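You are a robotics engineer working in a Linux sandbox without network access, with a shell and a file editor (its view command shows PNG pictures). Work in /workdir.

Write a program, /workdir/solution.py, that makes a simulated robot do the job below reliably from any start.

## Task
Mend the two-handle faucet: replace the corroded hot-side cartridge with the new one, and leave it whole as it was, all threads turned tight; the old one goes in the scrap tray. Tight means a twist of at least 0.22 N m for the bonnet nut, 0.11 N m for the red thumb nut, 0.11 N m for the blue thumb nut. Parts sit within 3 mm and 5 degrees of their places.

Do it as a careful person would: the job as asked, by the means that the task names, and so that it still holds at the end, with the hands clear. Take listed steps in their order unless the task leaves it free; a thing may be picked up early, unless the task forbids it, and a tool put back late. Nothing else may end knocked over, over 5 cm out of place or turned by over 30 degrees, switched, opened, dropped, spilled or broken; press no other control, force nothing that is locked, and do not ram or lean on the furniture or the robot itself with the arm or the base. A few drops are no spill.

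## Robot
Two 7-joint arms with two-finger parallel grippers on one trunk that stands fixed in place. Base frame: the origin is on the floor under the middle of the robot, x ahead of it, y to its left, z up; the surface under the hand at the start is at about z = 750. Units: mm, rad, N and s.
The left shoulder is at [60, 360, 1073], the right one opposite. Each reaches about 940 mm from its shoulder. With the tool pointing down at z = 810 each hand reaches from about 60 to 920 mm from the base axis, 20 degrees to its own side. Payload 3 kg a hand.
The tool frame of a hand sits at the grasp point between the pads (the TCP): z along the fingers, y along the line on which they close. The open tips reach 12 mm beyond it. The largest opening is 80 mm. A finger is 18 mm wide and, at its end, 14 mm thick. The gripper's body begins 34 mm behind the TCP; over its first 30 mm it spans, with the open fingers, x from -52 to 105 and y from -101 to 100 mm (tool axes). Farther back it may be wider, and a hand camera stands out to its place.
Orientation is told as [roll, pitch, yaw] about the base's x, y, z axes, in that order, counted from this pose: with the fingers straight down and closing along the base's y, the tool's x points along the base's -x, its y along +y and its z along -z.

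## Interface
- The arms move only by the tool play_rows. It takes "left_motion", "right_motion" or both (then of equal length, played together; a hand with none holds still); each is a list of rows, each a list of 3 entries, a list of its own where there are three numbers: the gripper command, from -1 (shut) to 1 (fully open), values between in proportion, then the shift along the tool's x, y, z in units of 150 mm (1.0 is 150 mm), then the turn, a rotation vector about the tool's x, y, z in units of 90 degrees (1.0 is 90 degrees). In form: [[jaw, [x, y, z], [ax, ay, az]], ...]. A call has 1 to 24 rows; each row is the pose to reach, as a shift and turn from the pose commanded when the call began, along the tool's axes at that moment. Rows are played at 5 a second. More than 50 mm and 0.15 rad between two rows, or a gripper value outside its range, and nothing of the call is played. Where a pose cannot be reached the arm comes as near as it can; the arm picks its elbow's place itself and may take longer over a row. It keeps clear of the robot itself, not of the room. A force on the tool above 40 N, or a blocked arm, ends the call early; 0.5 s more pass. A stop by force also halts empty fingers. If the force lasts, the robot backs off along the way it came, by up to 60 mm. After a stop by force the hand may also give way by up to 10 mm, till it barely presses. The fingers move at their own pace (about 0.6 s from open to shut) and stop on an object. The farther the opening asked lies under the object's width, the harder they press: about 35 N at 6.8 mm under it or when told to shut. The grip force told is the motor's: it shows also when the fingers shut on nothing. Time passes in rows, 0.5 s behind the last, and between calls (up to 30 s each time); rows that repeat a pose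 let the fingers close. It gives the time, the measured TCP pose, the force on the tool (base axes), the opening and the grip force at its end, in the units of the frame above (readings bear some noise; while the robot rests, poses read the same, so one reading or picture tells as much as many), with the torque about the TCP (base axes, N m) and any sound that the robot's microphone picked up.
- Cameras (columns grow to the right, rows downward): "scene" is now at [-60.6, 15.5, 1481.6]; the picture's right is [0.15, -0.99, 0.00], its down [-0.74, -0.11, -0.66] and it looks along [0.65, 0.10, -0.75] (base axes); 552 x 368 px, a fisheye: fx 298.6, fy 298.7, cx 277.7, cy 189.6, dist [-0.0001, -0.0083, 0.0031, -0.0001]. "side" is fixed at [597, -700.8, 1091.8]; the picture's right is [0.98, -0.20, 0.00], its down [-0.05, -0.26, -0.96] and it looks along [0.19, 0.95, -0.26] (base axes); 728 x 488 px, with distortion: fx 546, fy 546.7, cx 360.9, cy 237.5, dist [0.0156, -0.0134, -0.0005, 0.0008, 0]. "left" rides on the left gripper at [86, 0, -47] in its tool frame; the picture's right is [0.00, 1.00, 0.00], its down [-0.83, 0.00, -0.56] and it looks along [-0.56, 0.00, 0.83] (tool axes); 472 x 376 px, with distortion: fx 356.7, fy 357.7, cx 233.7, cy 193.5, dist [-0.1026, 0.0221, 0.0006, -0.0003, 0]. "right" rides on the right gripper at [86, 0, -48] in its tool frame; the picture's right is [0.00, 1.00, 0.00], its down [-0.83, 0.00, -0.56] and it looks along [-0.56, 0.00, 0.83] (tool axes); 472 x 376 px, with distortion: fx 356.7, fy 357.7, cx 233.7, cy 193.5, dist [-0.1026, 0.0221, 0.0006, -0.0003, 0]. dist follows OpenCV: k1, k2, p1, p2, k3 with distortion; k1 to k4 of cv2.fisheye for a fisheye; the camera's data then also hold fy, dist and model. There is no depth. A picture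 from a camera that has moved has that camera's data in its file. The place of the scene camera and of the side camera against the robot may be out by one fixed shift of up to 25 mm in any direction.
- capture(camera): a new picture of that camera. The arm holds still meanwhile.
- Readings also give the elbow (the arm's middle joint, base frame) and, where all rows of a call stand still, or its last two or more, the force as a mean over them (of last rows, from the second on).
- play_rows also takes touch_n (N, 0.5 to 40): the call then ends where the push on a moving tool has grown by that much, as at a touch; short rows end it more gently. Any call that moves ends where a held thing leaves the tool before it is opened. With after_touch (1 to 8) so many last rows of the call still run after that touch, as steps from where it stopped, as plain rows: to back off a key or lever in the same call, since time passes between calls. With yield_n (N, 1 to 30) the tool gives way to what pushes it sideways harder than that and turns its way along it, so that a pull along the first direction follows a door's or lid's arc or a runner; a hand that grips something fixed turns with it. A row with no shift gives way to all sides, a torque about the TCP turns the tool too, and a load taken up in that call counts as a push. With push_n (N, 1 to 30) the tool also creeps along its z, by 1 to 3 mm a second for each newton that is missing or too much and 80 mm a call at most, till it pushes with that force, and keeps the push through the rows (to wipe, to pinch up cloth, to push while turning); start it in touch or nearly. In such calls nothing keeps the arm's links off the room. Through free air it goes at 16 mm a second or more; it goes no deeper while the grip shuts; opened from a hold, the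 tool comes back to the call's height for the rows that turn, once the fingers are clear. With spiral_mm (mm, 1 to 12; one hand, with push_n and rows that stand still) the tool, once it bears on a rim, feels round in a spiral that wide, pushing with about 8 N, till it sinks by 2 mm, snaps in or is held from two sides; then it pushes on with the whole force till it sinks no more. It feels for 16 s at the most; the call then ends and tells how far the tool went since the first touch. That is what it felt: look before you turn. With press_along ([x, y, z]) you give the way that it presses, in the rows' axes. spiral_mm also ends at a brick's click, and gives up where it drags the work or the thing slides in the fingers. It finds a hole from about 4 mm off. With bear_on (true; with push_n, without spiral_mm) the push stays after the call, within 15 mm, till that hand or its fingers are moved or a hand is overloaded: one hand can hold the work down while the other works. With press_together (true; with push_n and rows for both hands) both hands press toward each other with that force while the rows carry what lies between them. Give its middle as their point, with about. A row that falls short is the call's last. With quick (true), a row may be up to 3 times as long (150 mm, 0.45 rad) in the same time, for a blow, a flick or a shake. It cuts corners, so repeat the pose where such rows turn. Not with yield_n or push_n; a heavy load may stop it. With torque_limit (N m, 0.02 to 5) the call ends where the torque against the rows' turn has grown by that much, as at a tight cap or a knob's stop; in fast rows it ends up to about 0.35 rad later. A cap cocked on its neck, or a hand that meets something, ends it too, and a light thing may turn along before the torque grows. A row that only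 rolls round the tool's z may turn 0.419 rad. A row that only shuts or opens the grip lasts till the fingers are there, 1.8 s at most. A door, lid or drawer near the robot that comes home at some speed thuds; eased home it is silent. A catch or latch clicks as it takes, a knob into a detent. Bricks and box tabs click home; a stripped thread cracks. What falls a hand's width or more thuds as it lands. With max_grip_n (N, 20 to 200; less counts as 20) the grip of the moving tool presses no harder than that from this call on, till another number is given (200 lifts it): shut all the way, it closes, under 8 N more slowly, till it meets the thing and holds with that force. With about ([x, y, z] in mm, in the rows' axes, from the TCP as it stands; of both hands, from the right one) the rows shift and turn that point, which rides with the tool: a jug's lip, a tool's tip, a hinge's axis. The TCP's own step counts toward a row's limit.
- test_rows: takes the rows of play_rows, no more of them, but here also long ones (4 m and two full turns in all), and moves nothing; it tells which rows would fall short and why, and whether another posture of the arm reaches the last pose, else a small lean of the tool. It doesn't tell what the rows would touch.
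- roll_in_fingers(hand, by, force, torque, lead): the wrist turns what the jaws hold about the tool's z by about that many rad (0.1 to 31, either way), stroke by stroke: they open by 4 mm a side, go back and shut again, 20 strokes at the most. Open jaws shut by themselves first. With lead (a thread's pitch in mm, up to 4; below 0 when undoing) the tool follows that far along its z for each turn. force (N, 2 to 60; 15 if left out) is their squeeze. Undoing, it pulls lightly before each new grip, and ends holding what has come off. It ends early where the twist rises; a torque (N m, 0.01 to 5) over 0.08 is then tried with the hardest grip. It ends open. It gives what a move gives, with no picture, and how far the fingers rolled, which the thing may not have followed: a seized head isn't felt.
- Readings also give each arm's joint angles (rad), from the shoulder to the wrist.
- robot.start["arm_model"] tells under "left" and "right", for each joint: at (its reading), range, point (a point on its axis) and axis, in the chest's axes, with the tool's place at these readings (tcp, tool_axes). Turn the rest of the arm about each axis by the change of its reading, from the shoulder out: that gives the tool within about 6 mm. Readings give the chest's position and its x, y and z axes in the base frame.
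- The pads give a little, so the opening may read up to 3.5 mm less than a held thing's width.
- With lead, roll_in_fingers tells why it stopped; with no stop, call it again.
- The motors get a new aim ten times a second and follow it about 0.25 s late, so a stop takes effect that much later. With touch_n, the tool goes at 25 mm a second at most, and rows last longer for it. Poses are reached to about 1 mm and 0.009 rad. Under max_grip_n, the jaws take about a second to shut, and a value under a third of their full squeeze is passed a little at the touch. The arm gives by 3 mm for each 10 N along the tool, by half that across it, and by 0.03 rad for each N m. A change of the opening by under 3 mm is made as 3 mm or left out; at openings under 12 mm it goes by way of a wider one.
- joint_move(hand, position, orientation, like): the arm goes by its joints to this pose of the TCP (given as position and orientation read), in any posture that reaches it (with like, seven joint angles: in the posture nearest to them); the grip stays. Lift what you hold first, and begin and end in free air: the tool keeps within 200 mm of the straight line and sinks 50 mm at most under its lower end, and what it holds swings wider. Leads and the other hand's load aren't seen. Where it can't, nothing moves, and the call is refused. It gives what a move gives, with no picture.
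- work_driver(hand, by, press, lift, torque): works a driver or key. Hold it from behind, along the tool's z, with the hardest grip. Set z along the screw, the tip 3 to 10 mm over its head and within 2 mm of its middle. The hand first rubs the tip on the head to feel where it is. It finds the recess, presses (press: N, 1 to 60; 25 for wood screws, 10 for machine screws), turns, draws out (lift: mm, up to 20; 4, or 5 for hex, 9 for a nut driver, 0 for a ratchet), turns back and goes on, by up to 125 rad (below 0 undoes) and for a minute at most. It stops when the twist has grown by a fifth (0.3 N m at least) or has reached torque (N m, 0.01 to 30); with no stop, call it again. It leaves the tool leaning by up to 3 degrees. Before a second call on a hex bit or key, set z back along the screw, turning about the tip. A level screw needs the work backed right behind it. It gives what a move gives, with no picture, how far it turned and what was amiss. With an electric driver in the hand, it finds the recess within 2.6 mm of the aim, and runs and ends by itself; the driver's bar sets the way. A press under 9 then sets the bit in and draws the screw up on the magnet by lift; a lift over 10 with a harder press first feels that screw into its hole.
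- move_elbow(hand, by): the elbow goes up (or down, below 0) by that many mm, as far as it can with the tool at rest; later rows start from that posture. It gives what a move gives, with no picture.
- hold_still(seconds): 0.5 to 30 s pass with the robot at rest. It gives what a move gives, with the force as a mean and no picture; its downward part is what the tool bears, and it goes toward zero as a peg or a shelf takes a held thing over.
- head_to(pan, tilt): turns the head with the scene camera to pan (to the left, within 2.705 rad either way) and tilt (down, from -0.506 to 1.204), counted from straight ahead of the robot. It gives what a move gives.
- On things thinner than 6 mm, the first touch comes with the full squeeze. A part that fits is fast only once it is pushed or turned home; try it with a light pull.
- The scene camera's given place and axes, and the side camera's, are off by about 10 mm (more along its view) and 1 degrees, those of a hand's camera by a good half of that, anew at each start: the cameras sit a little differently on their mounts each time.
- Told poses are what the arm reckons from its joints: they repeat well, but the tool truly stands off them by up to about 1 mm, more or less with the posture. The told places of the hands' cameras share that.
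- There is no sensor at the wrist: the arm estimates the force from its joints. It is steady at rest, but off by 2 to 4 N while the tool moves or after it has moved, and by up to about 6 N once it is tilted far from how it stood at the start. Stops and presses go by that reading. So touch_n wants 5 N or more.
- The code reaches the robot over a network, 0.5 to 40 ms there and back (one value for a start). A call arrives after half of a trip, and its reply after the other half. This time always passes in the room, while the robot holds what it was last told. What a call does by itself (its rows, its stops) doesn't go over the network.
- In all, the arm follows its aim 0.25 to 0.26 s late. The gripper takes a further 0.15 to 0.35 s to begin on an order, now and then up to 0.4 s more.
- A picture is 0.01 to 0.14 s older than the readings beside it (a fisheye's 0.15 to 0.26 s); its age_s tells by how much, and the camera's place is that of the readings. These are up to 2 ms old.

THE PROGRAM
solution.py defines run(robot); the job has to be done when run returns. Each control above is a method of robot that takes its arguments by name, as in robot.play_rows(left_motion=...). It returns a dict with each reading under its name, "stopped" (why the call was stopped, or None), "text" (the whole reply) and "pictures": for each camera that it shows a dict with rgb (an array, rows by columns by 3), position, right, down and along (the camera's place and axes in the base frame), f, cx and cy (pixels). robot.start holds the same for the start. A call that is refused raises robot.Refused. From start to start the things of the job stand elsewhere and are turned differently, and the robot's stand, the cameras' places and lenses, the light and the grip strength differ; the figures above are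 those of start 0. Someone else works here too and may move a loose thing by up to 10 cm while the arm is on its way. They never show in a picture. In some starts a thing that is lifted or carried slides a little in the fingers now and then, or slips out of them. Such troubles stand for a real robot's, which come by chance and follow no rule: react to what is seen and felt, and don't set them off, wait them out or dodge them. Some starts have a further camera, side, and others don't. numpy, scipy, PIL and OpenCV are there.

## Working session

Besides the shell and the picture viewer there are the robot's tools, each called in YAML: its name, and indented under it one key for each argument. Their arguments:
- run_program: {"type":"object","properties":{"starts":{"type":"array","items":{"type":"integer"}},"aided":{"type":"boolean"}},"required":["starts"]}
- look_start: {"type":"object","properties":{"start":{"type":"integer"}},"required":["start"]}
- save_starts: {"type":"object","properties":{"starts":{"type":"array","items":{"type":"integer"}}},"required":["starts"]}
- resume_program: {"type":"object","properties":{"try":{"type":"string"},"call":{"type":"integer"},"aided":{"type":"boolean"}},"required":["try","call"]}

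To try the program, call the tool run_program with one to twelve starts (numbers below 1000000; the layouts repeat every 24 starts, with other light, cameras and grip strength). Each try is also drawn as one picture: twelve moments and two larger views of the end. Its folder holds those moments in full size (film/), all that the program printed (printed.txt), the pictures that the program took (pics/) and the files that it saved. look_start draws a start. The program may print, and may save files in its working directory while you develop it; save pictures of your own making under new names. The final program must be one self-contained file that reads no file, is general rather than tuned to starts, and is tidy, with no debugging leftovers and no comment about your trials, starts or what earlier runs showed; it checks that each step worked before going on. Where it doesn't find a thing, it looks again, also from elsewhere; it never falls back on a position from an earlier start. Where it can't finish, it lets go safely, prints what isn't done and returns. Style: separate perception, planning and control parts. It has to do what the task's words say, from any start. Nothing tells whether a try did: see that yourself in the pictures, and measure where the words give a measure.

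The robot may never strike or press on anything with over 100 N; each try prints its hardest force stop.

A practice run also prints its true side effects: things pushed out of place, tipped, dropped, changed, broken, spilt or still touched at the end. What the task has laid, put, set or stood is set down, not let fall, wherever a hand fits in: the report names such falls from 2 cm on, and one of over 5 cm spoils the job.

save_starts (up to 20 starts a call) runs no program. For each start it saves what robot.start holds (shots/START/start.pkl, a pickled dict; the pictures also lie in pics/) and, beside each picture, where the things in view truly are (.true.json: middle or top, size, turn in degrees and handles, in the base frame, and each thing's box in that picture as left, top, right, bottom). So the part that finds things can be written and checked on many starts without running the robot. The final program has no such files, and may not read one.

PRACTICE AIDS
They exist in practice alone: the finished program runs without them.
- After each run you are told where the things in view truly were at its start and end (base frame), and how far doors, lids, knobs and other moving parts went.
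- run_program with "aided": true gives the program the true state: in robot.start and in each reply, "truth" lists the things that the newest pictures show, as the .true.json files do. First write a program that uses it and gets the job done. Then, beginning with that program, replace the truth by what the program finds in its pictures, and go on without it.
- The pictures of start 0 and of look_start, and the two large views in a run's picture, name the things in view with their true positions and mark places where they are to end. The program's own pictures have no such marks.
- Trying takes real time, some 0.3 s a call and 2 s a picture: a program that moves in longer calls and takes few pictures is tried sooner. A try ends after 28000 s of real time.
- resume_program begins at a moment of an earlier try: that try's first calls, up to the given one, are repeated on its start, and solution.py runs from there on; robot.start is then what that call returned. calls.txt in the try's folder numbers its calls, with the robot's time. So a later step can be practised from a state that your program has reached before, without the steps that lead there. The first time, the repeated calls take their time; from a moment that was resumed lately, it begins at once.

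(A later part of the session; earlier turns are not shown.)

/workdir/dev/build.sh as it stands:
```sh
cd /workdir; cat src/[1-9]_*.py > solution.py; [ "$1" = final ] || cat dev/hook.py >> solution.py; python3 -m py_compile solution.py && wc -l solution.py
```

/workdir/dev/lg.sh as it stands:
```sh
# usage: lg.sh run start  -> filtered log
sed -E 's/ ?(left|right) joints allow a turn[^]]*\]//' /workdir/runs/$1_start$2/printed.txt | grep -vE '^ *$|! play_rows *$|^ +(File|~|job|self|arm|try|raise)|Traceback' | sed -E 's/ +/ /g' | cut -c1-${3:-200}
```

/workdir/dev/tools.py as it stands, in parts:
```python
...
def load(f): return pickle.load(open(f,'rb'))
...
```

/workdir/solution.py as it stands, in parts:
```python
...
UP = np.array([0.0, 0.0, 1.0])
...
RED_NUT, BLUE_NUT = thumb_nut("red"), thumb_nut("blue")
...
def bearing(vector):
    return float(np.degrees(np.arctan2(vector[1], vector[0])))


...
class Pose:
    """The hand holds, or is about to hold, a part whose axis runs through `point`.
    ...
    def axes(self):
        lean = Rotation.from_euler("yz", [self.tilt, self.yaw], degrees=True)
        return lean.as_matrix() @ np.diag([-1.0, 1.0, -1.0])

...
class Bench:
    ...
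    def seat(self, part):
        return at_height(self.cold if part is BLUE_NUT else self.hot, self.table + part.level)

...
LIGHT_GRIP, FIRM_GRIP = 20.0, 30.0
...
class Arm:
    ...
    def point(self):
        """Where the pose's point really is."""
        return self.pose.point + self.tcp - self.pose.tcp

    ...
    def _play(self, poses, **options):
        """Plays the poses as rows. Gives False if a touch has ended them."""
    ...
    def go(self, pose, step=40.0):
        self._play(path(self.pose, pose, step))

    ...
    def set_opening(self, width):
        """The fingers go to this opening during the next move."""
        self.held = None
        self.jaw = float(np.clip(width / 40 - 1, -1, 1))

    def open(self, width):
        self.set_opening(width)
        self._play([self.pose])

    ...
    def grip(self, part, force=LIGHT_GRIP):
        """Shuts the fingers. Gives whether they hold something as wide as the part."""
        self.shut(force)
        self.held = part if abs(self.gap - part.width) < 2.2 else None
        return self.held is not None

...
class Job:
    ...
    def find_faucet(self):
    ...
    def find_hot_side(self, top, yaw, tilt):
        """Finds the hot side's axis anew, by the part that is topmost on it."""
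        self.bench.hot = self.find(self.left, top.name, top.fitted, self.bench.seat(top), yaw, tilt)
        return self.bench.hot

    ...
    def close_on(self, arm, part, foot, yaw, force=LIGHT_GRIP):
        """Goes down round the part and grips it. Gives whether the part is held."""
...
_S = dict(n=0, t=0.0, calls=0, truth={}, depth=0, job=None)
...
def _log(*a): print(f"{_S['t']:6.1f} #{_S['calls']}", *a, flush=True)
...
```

```bash
cd /workdir && cat > dev/exp1.py <<'EOF'

# ---- experiment: thumb nut tightening ----
def _nut(r):
    for t in r.get('truth') or []:
        if t['name'].startswith('red th'): return t['yaw']
def _body(r):
    for t in r.get('truth') or []:
        if t['name'].startswith('two-handle'): return (*t['centre'][:2], t['yaw'])
def _exp_steps(self):
    _S['job'] = self
    arm = self.left; part = RED_NUT; rec = []
    st = dict(last=None, tot=0.0)
    def upd():
        y = _nut(_S['last'])
        if y is not None:
            if st['last'] is not None: st['tot'] += (y - st['last'] + 180) % 360 - 180
            st['last'] = y
    def note(tag):
        upd(); r = _S['last']
        meas = bearing(np.cross(arm.axes[:, 1], UP))
        rec.append(dict(tag=tag, t=r['clock'], cmd=arm.pose.yaw, err=(meas - arm.pose.yaw + 180) % 360 - 180, nut=st['tot'], M=r['left_moment'], F=r['left_ft_force'], gap=r['left_finger_gap'], ff=r['left_finger_force'], body=_body(r), z=arm.point[2], xy=(arm.point - arm.pose.point)[:2].tolist()))
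        _pk.dump(rec, open('rec.pkl', 'wb'))
    def regrip(yaw, force, h):
        arm.open(part.opening - 3)
        arm.go(Pose(self.bench.seat(part) + h * UP, yaw))
        arm.grip(part, force); note('grip')
    def loosen():
        for _ in range(3):
            if st['tot'] > 50: break
            regrip(-60, 40, 15.5)
            for k in range(1, 3): arm.go(replace(arm.pose, yaw=-60 + (62 - st['tot']) / (3 - k) + (arm.pose.yaw + 60))); note('loosen')
    def main():
        _S['hush'] = True
        self.find_faucet()
        arm.set_opening(part.opening)
        foot = self.find_hot_side(part, 0.0, 0.0)
        self.close_on(arm, part, foot, 0.0, FIRM_GRIP); note('grip')
        for tag, force, h in (('A', 20, 15.5), ('B', 30, 15.5), ('C', 20, 15.5), ('D', 20, 15.5), ('E', 20, 12.5)):
            loosen()
            regrip(60, force, h)
            if tag in 'AB':
                for k in range(24): arm.go(replace(arm.pose, yaw=arm.pose.yaw - 7.5)); note(tag)
            elif tag == 'C':
                for n in range(3):
                    arm._play([replace(arm.pose, yaw=arm.pose.yaw - 5 * (k + 1)) for k in range(12)]); note(tag)
            else:
                for n in range(2): arm.go(replace(arm.pose, yaw=arm.pose.yaw - 92)); note(tag)
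            _log(tag, f"nut={st['tot']:.0f} body={_body(_S['last'])}")
    def safe():
        try: main()
        finally: arm.open(40)
    return [('exp', safe)]
Job.steps = _exp_steps
EOF
bash dev/build.sh && cat dev/exp1.py >> solution.py && python3 -m py_compile solution.py
```

```text
1114 solution.py
```

run_program:
  starts: [1,2,5,11,13,20,17,9]
  aided: true

```text
start 1: the program ran to its end; ended at 140 s after 135 calls; force stops 0; side effects: none; picture: runs/014_start1/film.png
truly, at the start (base frame, mm): two-handle faucet middle [730.0, 60.0, 816.0], turned -90.0 degrees; new cartridge middle [746.0, 286.0, 790.0], turned -5.0 degrees; trim cover middle [773.0, 162.0, 818.0], turned -90.0 degrees; faucet handle middle [773.0, 162.0, 852.0], turned -90.0 degrees; trim cover middle [773.0, -42.0, 818.0], turned -90.0 degrees; faucet handle middle [773.0, -42.0, 852.0], turned -90.0 degrees; red thumb nut middle [773.0, 162.0, 874.0], turned -90.0 degrees; blue thumb nut middle [773.0, -42.0, 874.0], turned -90.0 degrees; scrap tray inside top [740.0, -180.0, 754.0], turned -90.0 degrees; spares dish middle [746.0, 286.0, 757.0], turned -95.0 degrees; scrap tray middle [740.0, -180.0, 761.0], turned -90.0 degrees
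truly, at the end (base frame, mm): two-handle faucet middle [730.0, 62.0, 816.0], turned -91.0 degrees; new cartridge middle [746.0, 286.0, 790.0], turned -5.0 degrees; trim cover middle [774.0, 163.0, 818.0], turned -91.0 degrees; faucet handle middle [774.0, 163.0, 852.0], turned -95.0 degrees; trim cover middle [772.0, -40.0, 818.0], turned -91.0 degrees; faucet handle middle [771.0, -40.0, 852.0], turned -91.0 degrees; red thumb nut middle [774.0, 163.0, 874.0], turned -131.0 degrees; blue thumb nut middle [771.0, -40.0, 874.0], turned -91.0 degrees; scrap tray inside top [740.0, -180.0, 754.0], turned -90.0 degrees
truly, parts that move: brown carton back bottom flap turns from 90 (shut) to 0 (open) degrees: 0 at the start, 0 to 0 on the way, 0 at the end

start 2: the program ran to its end; ended at 143 s after 136 calls; force stops 0; side effects: none; picture: runs/014_start2/film.png
truly, at the start (base frame, mm): two-handle faucet middle [730.0, 60.0, 816.0], turned -90.0 degrees; new cartridge middle [771.0, 292.0, 790.0], turned -1.0 degrees; trim cover middle [773.0, 162.0, 818.0], turned -90.0 degrees; faucet handle middle [773.0, 162.0, 852.0], turned -90.0 degrees; trim cover middle [773.0, -42.0, 818.0], turned -90.0 degrees; faucet handle middle [773.0, -42.0, 852.0], turned -90.0 degrees; red thumb nut middle [773.0, 162.0, 874.0], turned -90.0 degrees; blue thumb nut middle [773.0, -42.0, 874.0], turned -90.0 degrees; scrap tray inside top [740.0, -180.0, 754.0], turned -90.0 degrees; scrap tray middle [740.0, -180.0, 761.0], turned -90.0 degrees
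truly, at the end (base frame, mm): two-handle faucet middle [730.0, 61.0, 816.0], turned -91.0 degrees; new cartridge middle [771.0, 292.0, 790.0], turned -1.0 degrees; trim cover middle [775.0, 162.0, 818.0], turned -91.0 degrees; faucet handle middle [775.0, 162.0, 852.0], turned -98.0 degrees; trim cover middle [771.0, -41.0, 818.0], turned -91.0 degrees; faucet handle middle [771.0, -41.0, 852.0], turned -91.0 degrees; red thumb nut middle [775.0, 162.0, 874.0], turned -131.0 degrees; blue thumb nut middle [771.0, -41.0, 874.0], turned -91.0 degrees; scrap tray inside top [740.0, -180.0, 754.0], turned -90.0 degrees
truly, parts that move: brown carton back bottom flap turns from 90 (shut) to 0 (open) degrees: 0 at the start, 0 to 0 on the way, 0 at the end

start 5: the program ran to its end; ended at 144 s after 135 calls; force stops 0; side effects: none; picture: runs/014_start5/film.png
truly, at the start (base frame, mm): two-handle faucet middle [730.0, 110.0, 816.0], turned -90.0 degrees; new cartridge middle [771.0, 354.0, 790.0], turned -15.0 degrees; trim cover middle [773.0, 212.0, 818.0], turned -90.0 degrees; faucet handle middle [773.0, 212.0, 852.0], turned -90.0 degrees; trim cover middle [773.0, 8.0, 818.0], turned -90.0 degrees; faucet handle middle [773.0, 8.0, 852.0], turned -90.0 degrees; red thumb nut middle [773.0, 212.0, 874.0], turned -90.0 degrees; blue thumb nut middle [773.0, 8.0, 874.0], turned -90.0 degrees; scrap tray inside top [740.0, -130.0, 754.0], turned -90.0 degrees; scrap tray middle [740.0, -130.0, 761.0], turned -90.0 degrees; spares dish middle [771.0, 354.0, 757.0], turned -105.0 degrees
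truly, at the end (base frame, mm): two-handle faucet middle [729.0, 111.0, 816.0], turned -91.0 degrees; new cartridge middle [771.0, 354.0, 790.0], turned -15.0 degrees; trim cover middle [773.0, 212.0, 818.0], turned -91.0 degrees; faucet handle middle [774.0, 212.0, 852.0], turned -98.0 degrees; trim cover middle [771.0, 9.0, 818.0], turned -91.0 degrees; faucet handle middle [770.0, 9.0, 852.0], turned -91.0 degrees; red thumb nut middle [774.0, 212.0, 874.0], turned -136.0 degrees; blue thumb nut middle [770.0, 9.0, 874.0], turned -91.0 degrees; scrap tray inside top [740.0, -130.0, 754.0], turned -90.0 degrees
truly, parts that move: brown carton back bottom flap turns from 90 (shut) to 0 (open) degrees: 0 at the start, 0 to 0 on the way, 0 at the end

start 11: the program ran to its end; ended at 144 s after 136 calls; force stops 0; side effects: none; picture: runs/014_start11/film.png
truly, at the start (base frame, mm): two-handle faucet middle [730.0, 160.0, 816.0], turned -90.0 degrees; new cartridge middle [758.0, 413.0, 790.0], turned -32.0 degrees; trim cover middle [773.0, 262.0, 818.0], turned -90.0 degrees; faucet handle middle [773.0, 262.0, 852.0], turned -90.0 degrees; trim cover middle [773.0, 58.0, 818.0], turned -90.0 degrees; faucet handle middle [773.0, 58.0, 852.0], turned -90.0 degrees; red thumb nut middle [773.0, 262.0, 874.0], turned -90.0 degrees; blue thumb nut middle [773.0, 58.0, 874.0], turned -90.0 degrees; scrap tray inside top [740.0, -80.0, 754.0], turned -90.0 degrees; scrap tray middle [740.0, -80.0, 761.0], turned -90.0 degrees; spares dish middle [758.0, 413.0, 757.0], turned -122.0 degrees
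truly, at the end (base frame, mm): two-handle faucet middle [729.0, 161.0, 816.0], turned -90.0 degrees; new cartridge middle [758.0, 413.0, 790.0], turned -32.0 degrees; trim cover middle [771.0, 262.0, 818.0], turned -90.0 degrees; faucet handle middle [771.0, 262.0, 852.0], turned -92.0 degrees; trim cover middle [772.0, 60.0, 818.0], turned -90.0 degrees; faucet handle middle [772.0, 59.0, 852.0], turned -90.0 degrees; red thumb nut middle [771.0, 262.0, 874.0], turned -122.0 degrees; blue thumb nut middle [772.0, 59.0, 874.0], turned -90.0 degrees; scrap tray inside top [740.0, -80.0, 754.0], turned -90.0 degrees
truly, parts that move: brown carton back bottom flap turns from 90 (shut) to 0 (open) degrees: 0 at the start, 0 to 0 on the way, 0 at the end

start 13: the program ran to its end; ended at 144 s after 136 calls; force stops 0; side effects: none; picture: runs/014_start13/film.png
truly, at the start (base frame, mm): two-handle faucet middle [730.0, 60.0, 816.0], turned -90.0 degrees; new cartridge middle [764.0, 313.0, 790.0], turned 19.0 degrees; trim cover middle [773.0, 162.0, 818.0], turned -90.0 degrees; faucet handle middle [773.0, 162.0, 852.0], turned -90.0 degrees; trim cover middle [773.0, -42.0, 818.0], turned -90.0 degrees; faucet handle middle [773.0, -42.0, 852.0], turned -90.0 degrees; red thumb nut middle [773.0, 162.0, 874.0], turned -90.0 degrees; blue thumb nut middle [773.0, -42.0, 874.0], turned -90.0 degrees; scrap tray inside top [740.0, -180.0, 754.0], turned -90.0 degrees; spares dish middle [764.0, 313.0, 757.0], turned -71.0 degrees; scrap tray middle [740.0, -180.0, 761.0], turned -90.0 degrees
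truly, at the end (base frame, mm): two-handle faucet middle [730.0, 62.0, 816.0], turned -91.0 degrees; new cartridge middle [764.0, 313.0, 790.0], turned 19.0 degrees; trim cover middle [774.0, 162.0, 818.0], turned -91.0 degrees; faucet handle middle [775.0, 163.0, 852.0], turned -96.0 degrees; trim cover middle [771.0, -40.0, 818.0], turned -91.0 degrees; faucet handle middle [770.0, -41.0, 852.0], turned -91.0 degrees; red thumb nut middle [775.0, 163.0, 874.0], turned -128.0 degrees; blue thumb nut middle [770.0, -41.0, 874.0], turned -91.0 degrees; scrap tray inside top [740.0, -180.0, 754.0], turned -90.0 degrees
truly, parts that move: brown carton back bottom flap turns from 90 (shut) to 0 (open) degrees: 0 at the start, 0 to 0 on the way, 0 at the end

start 20: the program ran to its end; ended at 146 s after 136 calls; force stops 0; side effects: none; picture: runs/014_start20/film.png
truly, at the start (base frame, mm): two-handle faucet middle [730.0, 60.0, 816.0], turned -90.0 degrees; new cartridge middle [770.0, 306.0, 790.0], turned -8.0 degrees; trim cover middle [773.0, 162.0, 818.0], turned -90.0 degrees; faucet handle middle [773.0, 162.0, 852.0], turned -90.0 degrees; trim cover middle [773.0, -42.0, 818.0], turned -90.0 degrees; faucet handle middle [773.0, -42.0, 852.0], turned -90.0 degrees; red thumb nut middle [773.0, 162.0, 874.0], turned -90.0 degrees; blue thumb nut middle [773.0, -42.0, 874.0], turned -90.0 degrees; scrap tray inside top [740.0, -180.0, 754.0], turned -90.0 degrees; scrap tray middle [740.0, -180.0, 761.0], turned -90.0 degrees; spares dish middle [770.0, 306.0, 757.0], turned -98.0 degrees
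truly, at the end (base frame, mm): two-handle faucet middle [730.0, 61.0, 816.0], turned -90.0 degrees; new cartridge middle [770.0, 306.0, 790.0], turned -8.0 degrees; trim cover middle [773.0, 162.0, 818.0], turned -90.0 degrees; faucet handle middle [773.0, 162.0, 852.0], turned -91.0 degrees; trim cover middle [773.0, -41.0, 818.0], turned -90.0 degrees; faucet handle middle [773.0, -41.0, 852.0], turned -90.0 degrees; red thumb nut middle [773.0, 162.0, 874.0], turned -105.0 degrees; blue thumb nut middle [773.0, -41.0, 874.0], turned -90.0 degrees; scrap tray inside top [740.0, -180.0, 754.0], turned -90.0 degrees
truly, parts that move: brown carton back bottom flap turns from 90 (shut) to 0 (open) degrees: 0 at the start, 0 to 0 on the way, 0 at the end

start 17: the program ran to its end; ended at 145 s after 135 calls; force stops 1, the hardest at 40 N; side effects: none; picture: runs/014_start17/film.png
truly, at the start (base frame, mm): two-handle faucet middle [730.0, 60.0, 816.0], turned -90.0 degrees; new cartridge middle [754.0, 308.0, 790.0], turned 11.0 degrees; trim cover middle [773.0, 162.0, 818.0], turned -90.0 degrees; faucet handle middle [773.0, 162.0, 852.0], turned -90.0 degrees; trim cover middle [773.0, -42.0, 818.0], turned -90.0 degrees; faucet handle middle [773.0, -42.0, 852.0], turned -90.0 degrees; red thumb nut middle [773.0, 162.0, 874.0], turned -90.0 degrees; blue thumb nut middle [773.0, -42.0, 874.0], turned -90.0 degrees; scrap tray inside top [740.0, -180.0, 754.0], turned -90.0 degrees; spares dish middle [754.0, 308.0, 757.0], turned -79.0 degrees; scrap tray middle [740.0, -180.0, 761.0], turned -90.0 degrees
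truly, at the end (base frame, mm): two-handle faucet middle [729.0, 62.0, 816.0], turned -90.0 degrees; new cartridge middle [754.0, 308.0, 790.0], turned 11.0 degrees; trim cover middle [772.0, 163.0, 818.0], turned -90.0 degrees; faucet handle middle [773.0, 163.0, 852.0], turned -93.0 degrees; trim cover middle [772.0, -40.0, 818.0], turned -90.0 degrees; faucet handle middle [771.0, -40.0, 852.0], turned -90.0 degrees; red thumb nut middle [773.0, 163.0, 874.0], turned -126.0 degrees; blue thumb nut middle [771.0, -40.0, 874.0], turned -90.0 degrees; scrap tray inside top [740.0, -180.0, 754.0], turned -90.0 degrees
truly, parts that move: brown carton back bottom flap turns from 90 (shut) to 0 (open) degrees: 0 at the start, 0 to 0 on the way, 0 at the end

start 9: the program ran to its end; ended at 144 s after 135 calls; force stops 0; side effects: none; picture: runs/014_start9/film.png
truly, at the start (base frame, mm): two-handle faucet middle [730.0, 60.0, 816.0], turned -90.0 degrees; new cartridge middle [752.0, 284.0, 790.0], turned 0.0 degrees; trim cover middle [773.0, 162.0, 818.0], turned -90.0 degrees; faucet handle middle [773.0, 162.0, 852.0], turned -90.0 degrees; trim cover middle [773.0, -42.0, 818.0], turned -90.0 degrees; faucet handle middle [773.0, -42.0, 852.0], turned -90.0 degrees; red thumb nut middle [773.0, 162.0, 874.0], turned -90.0 degrees; blue thumb nut middle [773.0, -42.0, 874.0], turned -90.0 degrees; scrap tray inside top [740.0, -180.0, 754.0], turned -90.0 degrees; scrap tray middle [740.0, -180.0, 761.0], turned -90.0 degrees; spares dish middle [752.0, 284.0, 757.0], turned -90.0 degrees
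truly, at the end (base frame, mm): two-handle faucet middle [729.0, 62.0, 816.0], turned -91.0 degrees; new cartridge middle [752.0, 284.0, 790.0], turned 0.0 degrees; trim cover middle [773.0, 162.0, 818.0], turned -90.0 degrees; faucet handle middle [773.0, 163.0, 852.0], turned -97.0 degrees; trim cover middle [771.0, -40.0, 818.0], turned -90.0 degrees; faucet handle middle [771.0, -40.0, 852.0], turned -91.0 degrees; red thumb nut middle [773.0, 163.0, 874.0], turned -132.0 degrees; blue thumb nut middle [771.0, -40.0, 874.0], turned -91.0 degrees; scrap tray inside top [740.0, -180.0, 754.0], turned -90.0 degrees
truly, parts that move: brown carton back bottom flap turns from 90 (shut) to 0 (open) degrees: 0 at the start, 0 to 0 on the way, 0 at the end
```

```bash
cd /workdir && cat > dev/p14.py <<'EOF'
import pickle,numpy as np,sys
import matplotlib; matplotlib.use('Agg')
import matplotlib.pyplot as plt
EOF
python3 dev/p14.py 2>&1 | tail -1
cat > dev/p14.py <<'EOF'
import pickle,numpy as np,sys
for s in (1,2,5,11,13,20,17,9):
    rec=pickle.load(open(f'runs/014_start{s}/rec.pkl','rb'))
    print('start',s)
    for tag in 'AB':
        R=[r for r in rec if r['tag']==tag]
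        print(tag,'nut',' '.join(f"{r['nut']:5.0f}" for r in R))
        print(tag,'Mz ',' '.join(f"{r['M'][2]:5.2f}" for r in R))
        print(tag,'gap',' '.join(f"{r['gap']:5.1f}" for r in R))
        if s in (1,20):
            print(tag,'ff ',' '.join(f"{r['ff']:5.1f}" for r in R))
            print(tag,'err',' '.join(f"{r['err']:5.1f}" for r in R))
    for tag in 'CDE':
        R=[r for r in rec if r['tag']==tag]
        print(tag,[(r['nut'],r['M'][2],r['body'],round(r['z'],1)) for r in R])
EOF
python3 dev/p14.py
```

```text
ModuleNotFoundError: No module named 'matplotlib'
start 1
A nut    56    48    41    33    26    18    11     4     3     0    -4    -8    -8   -10   -11   -11   -11   -11   -11   -11   -11   -12   -12   -12
A Mz   0.00 -0.07  0.09 -0.05 -0.07  0.07  0.08  0.08  0.16 -0.06  0.10  0.15  0.16  0.23  0.01  0.08  0.18  0.05  0.05  0.12  0.13 -0.09  0.14  0.14
A gap  21.4  21.4  21.4  21.4  21.4  21.4  21.4  21.4  21.2  20.9  20.8  20.6  20.9  21.2  21.4  21.4  21.1  20.8  20.8  21.1  21.4  21.4  21.2  20.8
A ff   17.6  17.7  17.6  17.3  17.2  17.6  17.8  17.1  16.9  20.6  19.8  19.7  20.8  21.5  20.4  20.5  19.3  18.0  17.7  19.7  20.7  20.7  19.8  18.7
A err  -0.2  -0.2  -0.1  -0.4  -0.2  -0.1  -0.4   0.0  -0.2  -0.3  -0.0  -0.1  -0.2   0.2  -0.1  -0.1  -0.2  -0.0  -0.0  -0.0   0.1  -0.0   0.0   0.0
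B nut    56    48    41    33    26    18    11     4     0    -2    -6    -9   -11   -13   -15   -15   -15   -15   -15   -15   -16   -16   -16   -16
B Mz   0.20 -0.02  0.15 -0.10  0.03  0.13  0.05 -0.08  0.17  0.13  0.19  0.19  0.14  0.21  0.37  0.25  0.12 -0.01  0.28  0.20  0.34  0.09 -0.07  0.11
B gap  21.2  21.2  21.2  21.2  21.2  21.2  21.2  21.2  21.1  20.9  20.6  20.6  20.6  20.9  21.2  21.4  21.1  20.8  20.6  20.8  21.1  21.4  21.2  20.9
B ff   28.4  28.2  27.8  27.7  28.6  28.2  28.2  28.4  27.4  27.3  26.4  26.3  26.5  26.8  28.3  28.6  28.0  26.7  26.4  26.4  27.7  28.5  28.1  27.0
B err  -0.2  -0.1  -0.2  -0.5  -0.3  -0.4  -0.1  -0.2  -0.1  -0.3  -0.1   0.1  -0.1   0.3   0.1   0.0  -0.1  -0.1   0.1  -0.0   0.3  -0.0  -0.0   0.1
C [(4.0, 0.15, (730.0, 60.0, -90.0), np.float64(881.4)), (-10.0, 0.06, (730.0, 60.0, -90.0), np.float64(881.4)), (-11.0, 0.05, (730.0, 60.0, -90.0), np.float64(881.6))]
D [(-6.0, 0.12, (730.0, 60.0, -90.0), np.float64(881.2)), (-15.0, 0.09, (730.0, 60.0, -90.0), np.float64(881.4))]
E [(-12.0, 0.13, (730.0, 60.0, -90.0), np.float64(878.3)), (-41.0, 0.26, (729.0, 62.0, -91.0), np.float64(878.3))]
start 2
A nut    55    47    40    32    25    18    10     5     3     0    -4    -7    -7    -9   -10   -10   -10   -10   -10   -10   -10   -10   -10   -11
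A Mz  -0.09  0.06  0.20  0.14  0.22 -0.07 -0.09 -0.04  0.08  0.19  0.07  0.10  0.21  0.05  0.03  0.00  0.16  0.28  0.35  0.22  0.30  0.22  0.01  0.46
A gap  21.3  21.3  21.3  21.3  21.3  21.3  21.3  21.3  21.3  21.0  20.6  20.6  21.0  21.3  21.3  21.3  21.0  20.6  20.6  21.3  21.3  21.3  21.0  20.6
B nut    55    47    40    32    25    17    10     3    -4    -6    -7   -10   -14   -15   -17   -17   -17   -17   -17   -17   -17   -18   -18   -18
B Mz   0.05  0.03 -0.05 -0.06 -0.03 -0.05 -0.03  0.10  0.21 -0.12  0.23  0.09  0.16  0.22  0.28  0.29  0.18  0.09  0.14  0.38  0.29  0.13  0.23  0.23
B gap  21.3  21.3  21.3  21.3  21.3  21.3  21.3  21.3  21.3  21.0  20.6  20.6  20.6  20.6  21.0  21.3  21.3  21.0  20.6  20.6  21.0  21.3  21.3  21.0
C [(4.0, 0.1, (730.0, 60.0, -90.0), np.float64(881.9)), (-10.0, 0.25, (730.0, 60.0, -90.0), np.float64(882.0)), (-11.0, 0.24, (730.0, 60.0, -90.0), np.float64(882.2))]
D [(-7.0, -0.03, (730.0, 60.0, -90.0), np.float64(881.8)), (-14.0, 0.26, (730.0, 60.0, -90.0), np.float64(882.2))]
E [(-14.0, 0.29, (730.0, 60.0, -90.0), np.float64(879.0)), (-41.0, 0.31, (730.0, 61.0, -91.0), np.float64(878.8))]
start 5
A nut    54    47    40    32    25    18    10     3     1    -2    -5    -9    -9   -10   -11   -12   -12   -12   -12   -12   -12   -12   -12   -12
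A Mz   0.08  0.09  0.07  0.10 -0.03  0.01 -0.01 -0.03 -0.06  0.05  0.04  0.11  0.07  0.21  0.22  0.08  0.05  0.17  0.12  0.20  0.12  0.13 -0.05  0.02
A gap  21.4  21.4  21.4  21.4  21.4  21.4  21.4  21.4  21.2  21.1  20.7  20.7  20.9  21.2  21.4  21.4  21.2  20.7  20.7  21.1  21.4  21.4  21.2  20.7
B nut    54    47    39    32    24    17    10     2    -4    -5    -6   -10   -13   -14   -16   -16   -16   -16   -16   -17   -17   -17   -17   -17
B Mz   0.00 -0.10 -0.06 -0.09 -0.09  0.05  0.02  0.11  0.17  0.19  0.26  0.28  0.28  0.27  0.28  0.29  0.09  0.20  0.16  0.24  0.25  0.19  0.04  0.13
B gap  21.2  21.2  21.2  21.2  21.2  21.2  21.2  21.2  21.2  21.1  20.7  20.6  20.6  20.9  21.1  21.2  21.2  21.1  20.6  20.7  21.1  21.2  21.2  21.1
C [(3.0, 0.14, (730.0, 110.0, -90.0), np.float64(880.7)), (-11.0, 0.08, (730.0, 110.0, -90.0), np.float64(880.6)), (-12.0, 0.16, (730.0, 110.0, -90.0), np.float64(880.7))]
D [(-10.0, 0.12, (730.0, 110.0, -90.0), np.float64(880.6)), (-15.0, 0.12, (730.0, 110.0, -90.0), np.float64(880.8))]
E [(-14.0, 0.12, (730.0, 110.0, -90.0), np.float64(877.6)), (-46.0, 0.24, (730.0, 111.0, -91.0), np.float64(877.5))]
start 11
A nut    56    48    40    33    26    18    11     4     3     1    -3    -6    -6    -9    -9    -9    -9    -9    -9   -10   -10   -10   -10   -10
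A Mz   0.14 -0.16 -0.20 -0.30 -0.02  0.00  0.04 -0.13 -0.13 -0.08 -0.11  0.14  0.02 -0.05 -0.06  0.04 -0.05  0.00  0.03  0.00  0.01 -0.06 -0.13 -0.11
A gap  21.4  21.4  21.4  21.4  21.4  21.4  21.4  21.4  21.1  21.1  20.7  20.7  21.1  21.1  21.4  21.4  21.1  20.7  20.7  21.1  21.4  21.4  21.1  20.7
B nut    56    48    41    33    26    18    11     4     1    -1    -5    -9   -10   -12   -14   -14   -14   -14   -14   -14   -15   -15   -15   -15
B Mz  -0.20 -0.12 -0.12 -0.11 -0.16 -0.04 -0.12 -0.20 -0.21 -0.05  0.20 -0.05  0.10  0.05 -0.10  0.20 -0.18  0.14 -0.03  0.28  0.10 -0.09 -0.04 -0.10
B gap  21.1  21.1  21.1  21.1  21.1  21.1  21.1  21.1  21.1  20.7  20.7  20.7  20.7  21.1  21.1  21.4  21.1  20.7  20.7  21.1  21.1  21.4  21.1  20.7
C [(7.0, -0.02, (730.0, 160.0, -90.0), np.float64(881.9)), (-9.0, -0.05, (730.0, 160.0, -90.0), np.float64(882.1)), (-9.0, -0.14, (730.0, 160.0, -90.0), np.float64(882.2))]
D [(-4.0, -0.06, (730.0, 160.0, -90.0), np.float64(881.7)), (-12.0, 0.14, (730.0, 160.0, -90.0), np.float64(882.1))]
E [(-6.0, -0.16, (730.0, 160.0, -90.0), np.float64(879.1)), (-32.0, 0.01, (729.0, 161.0, -90.0), np.float64(878.8))]
start 13
A nut    55    47    40    33    25    18    10     4     3     1    -3    -6    -7    -9    -9    -9    -9    -9   -10   -10   -10   -10   -10   -10
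A Mz  -0.02  0.10  0.13  0.07  0.20  0.12  0.12  0.16  0.21  0.01  0.16  0.17  0.29  0.28  0.20 -0.09  0.10  0.35  0.30  0.33  0.30  0.23  0.01  0.21
A gap  21.4  21.4  21.4  21.4  21.4  21.4  21.4  21.4  21.1  20.7  20.7  20.7  21.1  21.1  21.4  21.4  21.1  20.7  20.7  21.1  21.4  21.4  21.1  20.7
B nut    55    48    40    32    25    18    10     3    -1    -1    -5    -9   -10   -12   -13   -13   -13   -14   -14   -14   -14   -14   -14   -14
B Mz  -0.06  0.04  0.12 -0.07  0.02  0.24  0.22  0.37  0.25  0.23  0.21  0.36  0.29  0.23  0.39  0.12  0.10  0.33  0.52  0.19  0.32  0.31 -0.05  0.45
B gap  21.1  21.1  21.1  21.1  21.1  21.1  21.1  21.1  21.1  20.7  20.7  20.7  20.7  21.1  21.1  21.4  21.1  20.7  20.7  20.7  21.1  21.4  21.1  20.7
C [(6.0, 0.0, (730.0, 60.0, -90.0), np.float64(880.9)), (-9.0, -0.12, (730.0, 60.0, -90.0), np.float64(881.3)), (-10.0, 0.2, (730.0, 60.0, -90.0), np.float64(881.4))]
D [(-6.0, 0.13, (730.0, 60.0, -90.0), np.float64(881.7)), (-13.0, 0.15, (730.0, 60.0, -90.0), np.float64(881.6))]
E [(-12.0, 0.27, (730.0, 60.0, -90.0), np.float64(878.3)), (-38.0, 0.19, (730.0, 62.0, -91.0), np.float64(878.2))]
start 20
A nut    55    48    40    33    25    18    10     3     2     0    -4    -7    -7    -9   -10   -10   -10   -10   -10   -10   -11   -11   -11   -11
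A Mz  -0.02 -0.02 -0.05 -0.08 -0.09 -0.09 -0.14 -0.02 -0.07 -0.10  0.09  0.11  0.04  0.12  0.01  0.03 -0.11 -0.02 -0.02  0.06 -0.06  0.01 -0.02  0.13
A gap  21.4  21.4  21.4  21.4  21.4  21.4  21.4  21.4  21.2  21.1  20.7  20.7  21.1  21.2  21.4  21.4  21.1  20.7  20.7  21.2  21.4  21.4  21.2  20.7
A ff   17.4  17.4  17.0  17.4  17.6  17.6  17.7  17.9  17.3  16.6  18.2  18.5  18.9  19.3  17.5  17.1  17.1  15.7  18.9  19.8  20.2  17.8  16.8  18.2
A err   0.1   0.0  -0.3  -0.1   0.0   0.0  -0.2  -0.1  -0.2  -0.0   0.2   0.3   0.3   0.3   0.0   0.1   0.0   0.1  -0.0   0.1   0.2   0.0   0.2  -0.1
B nut    54    47    39    32    24    16     9     2    -6    -8    -8   -10   -13   -15   -17   -17   -17   -17   -17   -17   -17   -18   -18   -18
B Mz  -0.04 -0.12 -0.03 -0.24 -0.09  0.00 -0.12  0.00  0.05  0.01  0.19  0.26  0.21  0.20  0.23  0.10  0.16 -0.01  0.19  0.11  0.33  0.14  0.09 -0.06
B gap  21.2  21.2  21.2  21.2  21.2  21.2  21.2  21.2  21.2  21.1  20.7  20.6  20.6  20.7  21.1  21.2  21.2  20.9  20.6  20.6  21.1  21.2  21.2  20.9
B ff   31.6  31.6  31.6  30.6  30.8  30.8  31.2  31.1  31.0  31.2  30.8  31.2  30.9  31.2  31.0  31.0  31.1  30.8  31.3  30.7  31.5  31.1  31.2  30.6
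B err   0.1  -0.0  -0.3   0.0   0.0  -0.1  -0.1   0.2  -0.1  -0.0   0.1   0.3   0.4   0.4   0.4   0.0  -0.2  -0.1  -0.0   0.4   0.5   0.1   0.0   0.0
C [(3.0, -0.05, (730.0, 60.0, -90.0), np.float64(881.3)), (-8.0, -0.17, (730.0, 60.0, -90.0), np.float64(881.4)), (-9.0, 0.21, (730.0, 60.0, -90.0), np.float64(881.6))]
D [(-7.0, -0.07, (730.0, 60.0, -90.0), np.float64(882.1)), (-13.0, 0.02, (730.0, 60.0, -90.0), np.float64(882.0))]
E [(-9.0, 0.05, (730.0, 60.0, -90.0), np.float64(878.9)), (-15.0, 0.05, (730.0, 61.0, -90.0), np.float64(879.1))]
start 17
A nut    55    47    40    32    25    17    10     4     4     2    -3    -6    -6    -9    -9    -9    -9    -9    -9    -9    -9    -9   -10   -10
A Mz  -0.02  0.04  0.01  0.02 -0.02  0.05  0.00 -0.07 -0.04  0.06  0.10  0.17  0.18  0.32  0.21  0.10  0.06  0.05  0.04  0.04  0.13  0.07  0.05  0.19
A gap  21.3  21.3  21.3  21.3  21.3  21.3  21.3  21.3  21.3  21.0  20.7  20.7  21.0  21.3  21.3  21.3  21.0  20.7  20.7  21.3  21.3  21.3  21.0  20.7
B nut    55    48    41    33    25    18    11     3     0    -1    -4    -8    -8   -11   -12   -12   -12   -12   -12   -13   -13   -13   -13   -13
B Mz  -0.12  0.00 -0.02  0.00 -0.09 -0.10 -0.02 -0.05 -0.05  0.00  0.00  0.15  0.34  0.08  0.09 -0.02 -0.05  0.13  0.07  0.26  0.20 -0.06  0.04  0.17
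B gap  21.3  21.3  21.3  21.3  21.3  21.3  21.3  21.3  21.0  21.0  20.7  20.7  20.7  21.0  21.3  21.3  21.0  20.7  20.7  21.0  21.3  21.3  21.0  20.7
C [(4.0, 0.07, (730.0, 60.0, -90.0), np.float64(880.9)), (-8.0, 0.02, (730.0, 60.0, -90.0), np.float64(880.4)), (-8.0, -0.01, (730.0, 60.0, -90.0), np.float64(880.5))]
D [(-6.0, 0.08, (730.0, 60.0, -90.0), np.float64(881.5)), (-12.0, 0.06, (730.0, 60.0, -90.0), np.float64(882.9))]
E [(-9.0, -0.08, (730.0, 60.0, -90.0), np.float64(878.1)), (-36.0, 0.05, (729.0, 62.0, -90.0), np.float64(877.9))]
start 9
A nut    55    48    40    33    25    18    11     5     3     0    -4    -8    -8   -10   -10   -10   -10   -10   -11   -11   -11   -11   -11   -11
A Mz   0.04 -0.10 -0.05 -0.01 -0.06 -0.04 -0.04  0.03  0.20  0.11  0.10  0.15 -0.01  0.18  0.04  0.08  0.10  0.24 -0.09  0.11  0.10  0.03 -0.03  0.09
A gap  21.4  21.4  21.4  21.4  21.4  21.4  21.4  21.4  21.1  21.1  20.8  20.8  20.8  21.1  21.4  21.4  21.1  20.8  20.8  21.1  21.4  21.4  21.1  20.8
B nut    55    48    40    33    25    18    10     3    -4    -7    -8   -11   -15   -16   -18   -18   -18   -18   -18   -18   -19   -19   -19   -19
B Mz  -0.12  0.00 -0.03 -0.10 -0.17  0.08 -0.02  0.12  0.18  0.29  0.13  0.29  0.37  0.16  0.21  0.24  0.07  0.17  0.28  0.15  0.27  0.14  0.07 -0.01
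B gap  21.1  21.1  21.1  21.1  21.1  21.1  21.1  21.1  21.1  21.1  20.8  20.5  20.5  20.5  21.1  21.1  21.1  20.8  20.5  20.5  20.8  21.1  21.1  20.8
C [(4.0, 0.1, (730.0, 60.0, -90.0), np.float64(881.2)), (-11.0, 0.06, (730.0, 60.0, -90.0), np.float64(881.2)), (-12.0, 0.12, (730.0, 60.0, -90.0), np.float64(881.3))]
D [(-8.0, 0.16, (730.0, 60.0, -90.0), np.float64(881.3)), (-15.0, 0.18, (730.0, 60.0, -90.0), np.float64(881.9))]
E [(-13.0, -0.11, (730.0, 60.0, -90.0), np.float64(878.1)), (-42.0, 0.3, (729.0, 62.0, -91.0), np.float64(878.1))]
```

```bash
cd /workdir && ls runs/013_start8 | grep -v pkl; for s in 8 14; do echo == $s; bash dev/lg.sh 013 $s 170 | grep -E ' T |STEP|X |Stopped|!' | grep -vE 'T (bonnet nu|red thumb)\(77[1-5],1[0-9]+,8[127][0-9] y[-0-9]+ t0\)$' | tail -n +3; done
```

```text
calls.txt
film
film.png
pics
printed.txt
solution.py
== 8
 30.7 #30 STEP take off the red thumb nut rt=102
 83.4 #62 T red thumb(773,112,885 y-177 t0)
 84.3 #63 T red thumb(774,113,904 y-177 t0)
 85.9 #64 T red thumb(774,112,904 y103 t0)
 88.2 #65 T red thumb(594,150,904 y103 t0)
 90.2 #66 T red thumb(593,150,774 y103 t0)
 92.4 #67 T red thumb(594,150,759 y103 t0)
 94.5 #69 STEP take off the handle rt=366
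 97.4 #72 T corroded (773,112,838 y-90 t0)
 103.8 #77 T faucet ha(773,112,859 y-90 t0)
 105.4 #78 T faucet ha(773,112,909 y-90 t0)
 106.9 #79 T faucet ha(652,150,909 y-90 t0)
 108.2 #80 T faucet ha(653,150,779 y-90 t0)
 110.3 #81 T faucet ha(653,150,764 y-90 t0)
 112.3 #83 STEP take off the trim cover rt=418
 125.5 #93 T trim cove(773,113,824 y-90 t0)
 127.6 #94 T trim cove(773,112,911 y-90 t0)
 129.4 #95 T trim cove(593,210,911 y-90 t0)
 130.8 #96 T trim cove(592,210,781 y-90 t0)
 132.9 #97 T trim cove(593,211,767 y-90 t0)
 134.9 #99 STEP take off the bonnet nut rt=479
 137.7 #102 T bonnet nu(773,112,817 y-90 t0) red thumb(621,76,758 y103 t0)
 272.0 #186 T bonnet nu(773,112,903 y-50 t4)
 274.0 #187 T bonnet nu(592,281,903 y-105 t8)
 275.3 #188 T bonnet nu(592,281,772 y-105 t7)
 277.3 #189 T bonnet nu(592,281,761 y-104 t4)
 278.6 #190 T bonnet nu(593,281,759 y-104 t0)
 280.4 #192 STEP take out the old cartridge rt=985
 295.0 #200 T corroded (774,112,845 y-90 t0)
 297.1 #201 T corroded (774,111,932 y-90 t0)
 299.2 #202 T corroded (596,-139,931 y-90 t0)
 300.6 #203 T corroded (597,-139,801 y-90 t0)
 302.7 #204 T corroded (597,-140,787 y-90 t0)
 304.9 #206 STEP put the old cartridge in the scrap tray rt=1043
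 341.7 #240 T corroded (597,-141,807 y-90 t0)
 343.0 #241 ! play_rows stopped in row 4 (right hand): the held thing left the tool; the commanded pose is now the measured one
 343.0 #241 T corroded (593,-194,762 y158 t103)
 344.5 #242 T corroded (592,-204,759 y163 t99)
Stopped: the old cartridge has slipped out of the fingers. Not done: put the old cartridge in the scrap tray; fit the new cartridge; fit and tighten the bonnet nut; fit t
== 14
 29.9 #31 STEP take off the red thumb nut rt=106
 81.4 #63 T red thumb(773,161,884 y-177 t0)
 82.3 #64 T red thumb(773,161,904 y-177 t0)
 83.7 #65 T red thumb(772,161,904 y100 t0)
 85.2 #66 T red thumb(591,200,903 y99 t0)
 86.5 #67 T red thumb(592,199,772 y99 t0)
 88.6 #68 T red thumb(592,200,759 y99 t0)
 90.4 #70 STEP take off the handle rt=384
 93.5 #73 T corroded (773,162,838 y-90 t0)
 100.1 #78 T faucet ha(774,162,858 y-90 t0)
 101.6 #79 T faucet ha(774,161,908 y-90 t0)
 103.2 #80 T faucet ha(653,200,908 y-90 t0)
 104.5 #81 T faucet ha(653,200,778 y-90 t0)
 106.7 #82 T faucet ha(653,200,763 y-90 t0)
 108.7 #84 STEP take off the trim cover rt=446
 122.5 #94 T trim cove(773,163,824 y-90 t0)
 124.6 #95 T trim cove(772,162,912 y-90 t0)
 126.4 #96 T trim cove(592,261,911 y-90 t0)
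 127.7 #97 T trim cove(593,261,780 y-90 t0)
 129.7 #98 T trim cove(593,261,767 y-90 t0)
 131.8 #100 STEP take off the bonnet nut rt=513
 274.2 #187 T bonnet nu(771,162,896 y-50 t2) corroded (771,162,838 y-89 t0)
 276.3 #188 T bonnet nu(622,322,895 y-105 t2)
 277.6 #189 T bonnet nu(622,322,765 y-105 t2)
 278.8 #190 T bonnet nu(622,322,759 y-105 t0)
 281.7 #193 STEP take out the old cartridge rt=1085
 296.0 #201 T corroded (771,162,844 y-89 t0)
 298.1 #202 T corroded (770,163,931 y-89 t0)
 300.3 #203 T corroded (591,-88,932 y-89 t0)
 301.7 #204 T corroded (591,-89,802 y-89 t0)
 303.9 #205 T corroded (591,-89,787 y-89 t0)
 306.0 #207 STEP put the old cartridge in the scrap tray rt=1147
 342.0 #241 T corroded (590,-88,807 y-88 t0)
 343.5 #242 T corroded (590,-89,1001 y-88 t0)
 344.8 #243 T corroded (581,-223,1001 y-74 t0)
 346.4 #245 T corroded (735,-181,931 y-74 t0)
 347.7 #246 T corroded (736,-181,804 y-74 t0)
 349.6 #247 T corroded (735,-181,790 y-74 t0)
 357.6 #254 STEP fit the new cartridge rt=1280
 370.9 #264 T new cartr(750,315,810 y4 t0)
 372.2 #265 T new cartr(750,315,930 y4 t0)
 373.3 #266 T new cartr(769,214,931 y4 t0)
 374.3 #268 T new cartr(771,163,931 y4 t0)
 375.6 #269 T new cartr(771,162,862 y4 t1)
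 378.5 #270 T new cartr(771,163,839 y4 t0)
 380.5 #272 STEP fit and tighten the bonnet nut rt=1343
 393.7 #283 T bonnet nu(621,322,779 y-105 t0)
 395.0 #284 T bonnet nu(622,321,933 y-105 t0)
 396.5 #285 T bonnet nu(755,194,934 y-80 t0)
 397.4 #287 T bonnet nu(771,162,933 y-80 t0)
 398.6 #288 T bonnet nu(771,162,887 y-80 t0)
 400.5 #289 T bonnet nu(770,163,872 y-80 t0)
 418.7 #304 T bonnet nu(770,162,822 y-170 t0)
 427.5 #312 T bonnet nu(770,162,821 y131 t0)
 437.2 #320 T two-handl(728,60,816 y-89 t0) bonnet nu(770,162,821 y70 t0)
 446.9 #328 T trim cove(773,-40,818 y-89 t0) bonnet nu(770,163,821 y11 t0)
 456.1 #336 T bonnet nu(770,163,821 y-49 t0)
 465.2 #344 T bonnet nu(770,163,820 y-109 t0)
 475.8 #352 T bonnet nu(770,163,820 y-169 t0)
 485.5 #360 T blue thum(773,-40,874 y-89 t0) faucet ha(773,-40,852 y-89 t0) bonnet nu(770,163,820 y131 t0)
 494.8 #368 T bonnet nu(770,163,820 y71 t0)
 504.3 #376 T bonnet nu(770,163,819 y11 t0)
 513.7 #384 T bonnet nu(770,163,819 y-49 t0)
 523.7 #392 T bonnet nu(770,163,819 y-110 t0)
 534.2 #400 T bonnet nu(770,163,819 y-170 t0)
 543.3 #408 T bonnet nu(770,163,818 y130 t0)
 553.0 #416 T bonnet nu(770,163,818 y70 t0)
 562.4 #424 T bonnet nu(770,163,818 y10 t0)
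 571.2 #432 T bonnet nu(770,163,818 y-50 t0)
 580.4 #440 T bonnet nu(770,163,817 y-93 t0)
 603.8 #458 STEP fit the trim cover rt=2261
 616.2 #468 T trim cove(592,261,786 y-90 t0)
 617.5 #469 T trim cove(592,260,933 y-90 t0)
 619.0 #470 T trim cove(771,200,933 y-90 t0)
 619.8 #472 T trim cove(771,164,933 y-90 t0)
 620.7 #473 T trim cove(770,163,895 y-90 t0)
 622.6 #474 T trim cove(771,164,880 y-90 t0)
 629.4 #476 T trim cove(771,163,818 y-90 t0)
 631.4 #478 STEP fit the handle rt=2341
 643.8 #488 ! play_rows stopped in row 2 (left hand): the held thing left the tool; the commanded pose is now the measured one
Stopped: the handle has slipped out of the fingers. Not done: fit the handle; fit and tighten the red thumb nut; check the height of the hot side; make sure that the blue
```

```bash
cd /workdir && ls shots | tr '\n' ' '; ls shots/3 shots/3/pics; python3 - <<'EOF'
import cv2,numpy as np,glob
ims=[]
for s in range(24):
    f=glob.glob(f'shots/{s}/pics/*left.png')
    im=cv2.resize(cv2.imread(f[0]),(314,250),interpolation=cv2.INTER_AREA); cv2.putText(im,str(s),(3,16),0,0.6,(0,255,255),2); ims.append(im)
cv2.imwrite('pics/tables.png',np.vstack([np.hstack(ims[i:i+6]) for i in range(0,24,6)]))
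EOF
```

```text
0 1 10 11 12 13 14 15 16 17 18 19 2 20 21 22 23 3 4 5 6 7 8 9 shots/3:
pics
start.pkl

shots/3/pics:
000_left.json
000_left.png
000_left.true.json
000_right.json
000_right.png
000_right.true.json
000_scene.json
000_scene.png
000_scene.true.json
000_side.json
000_side.png
000_side.true.json
```

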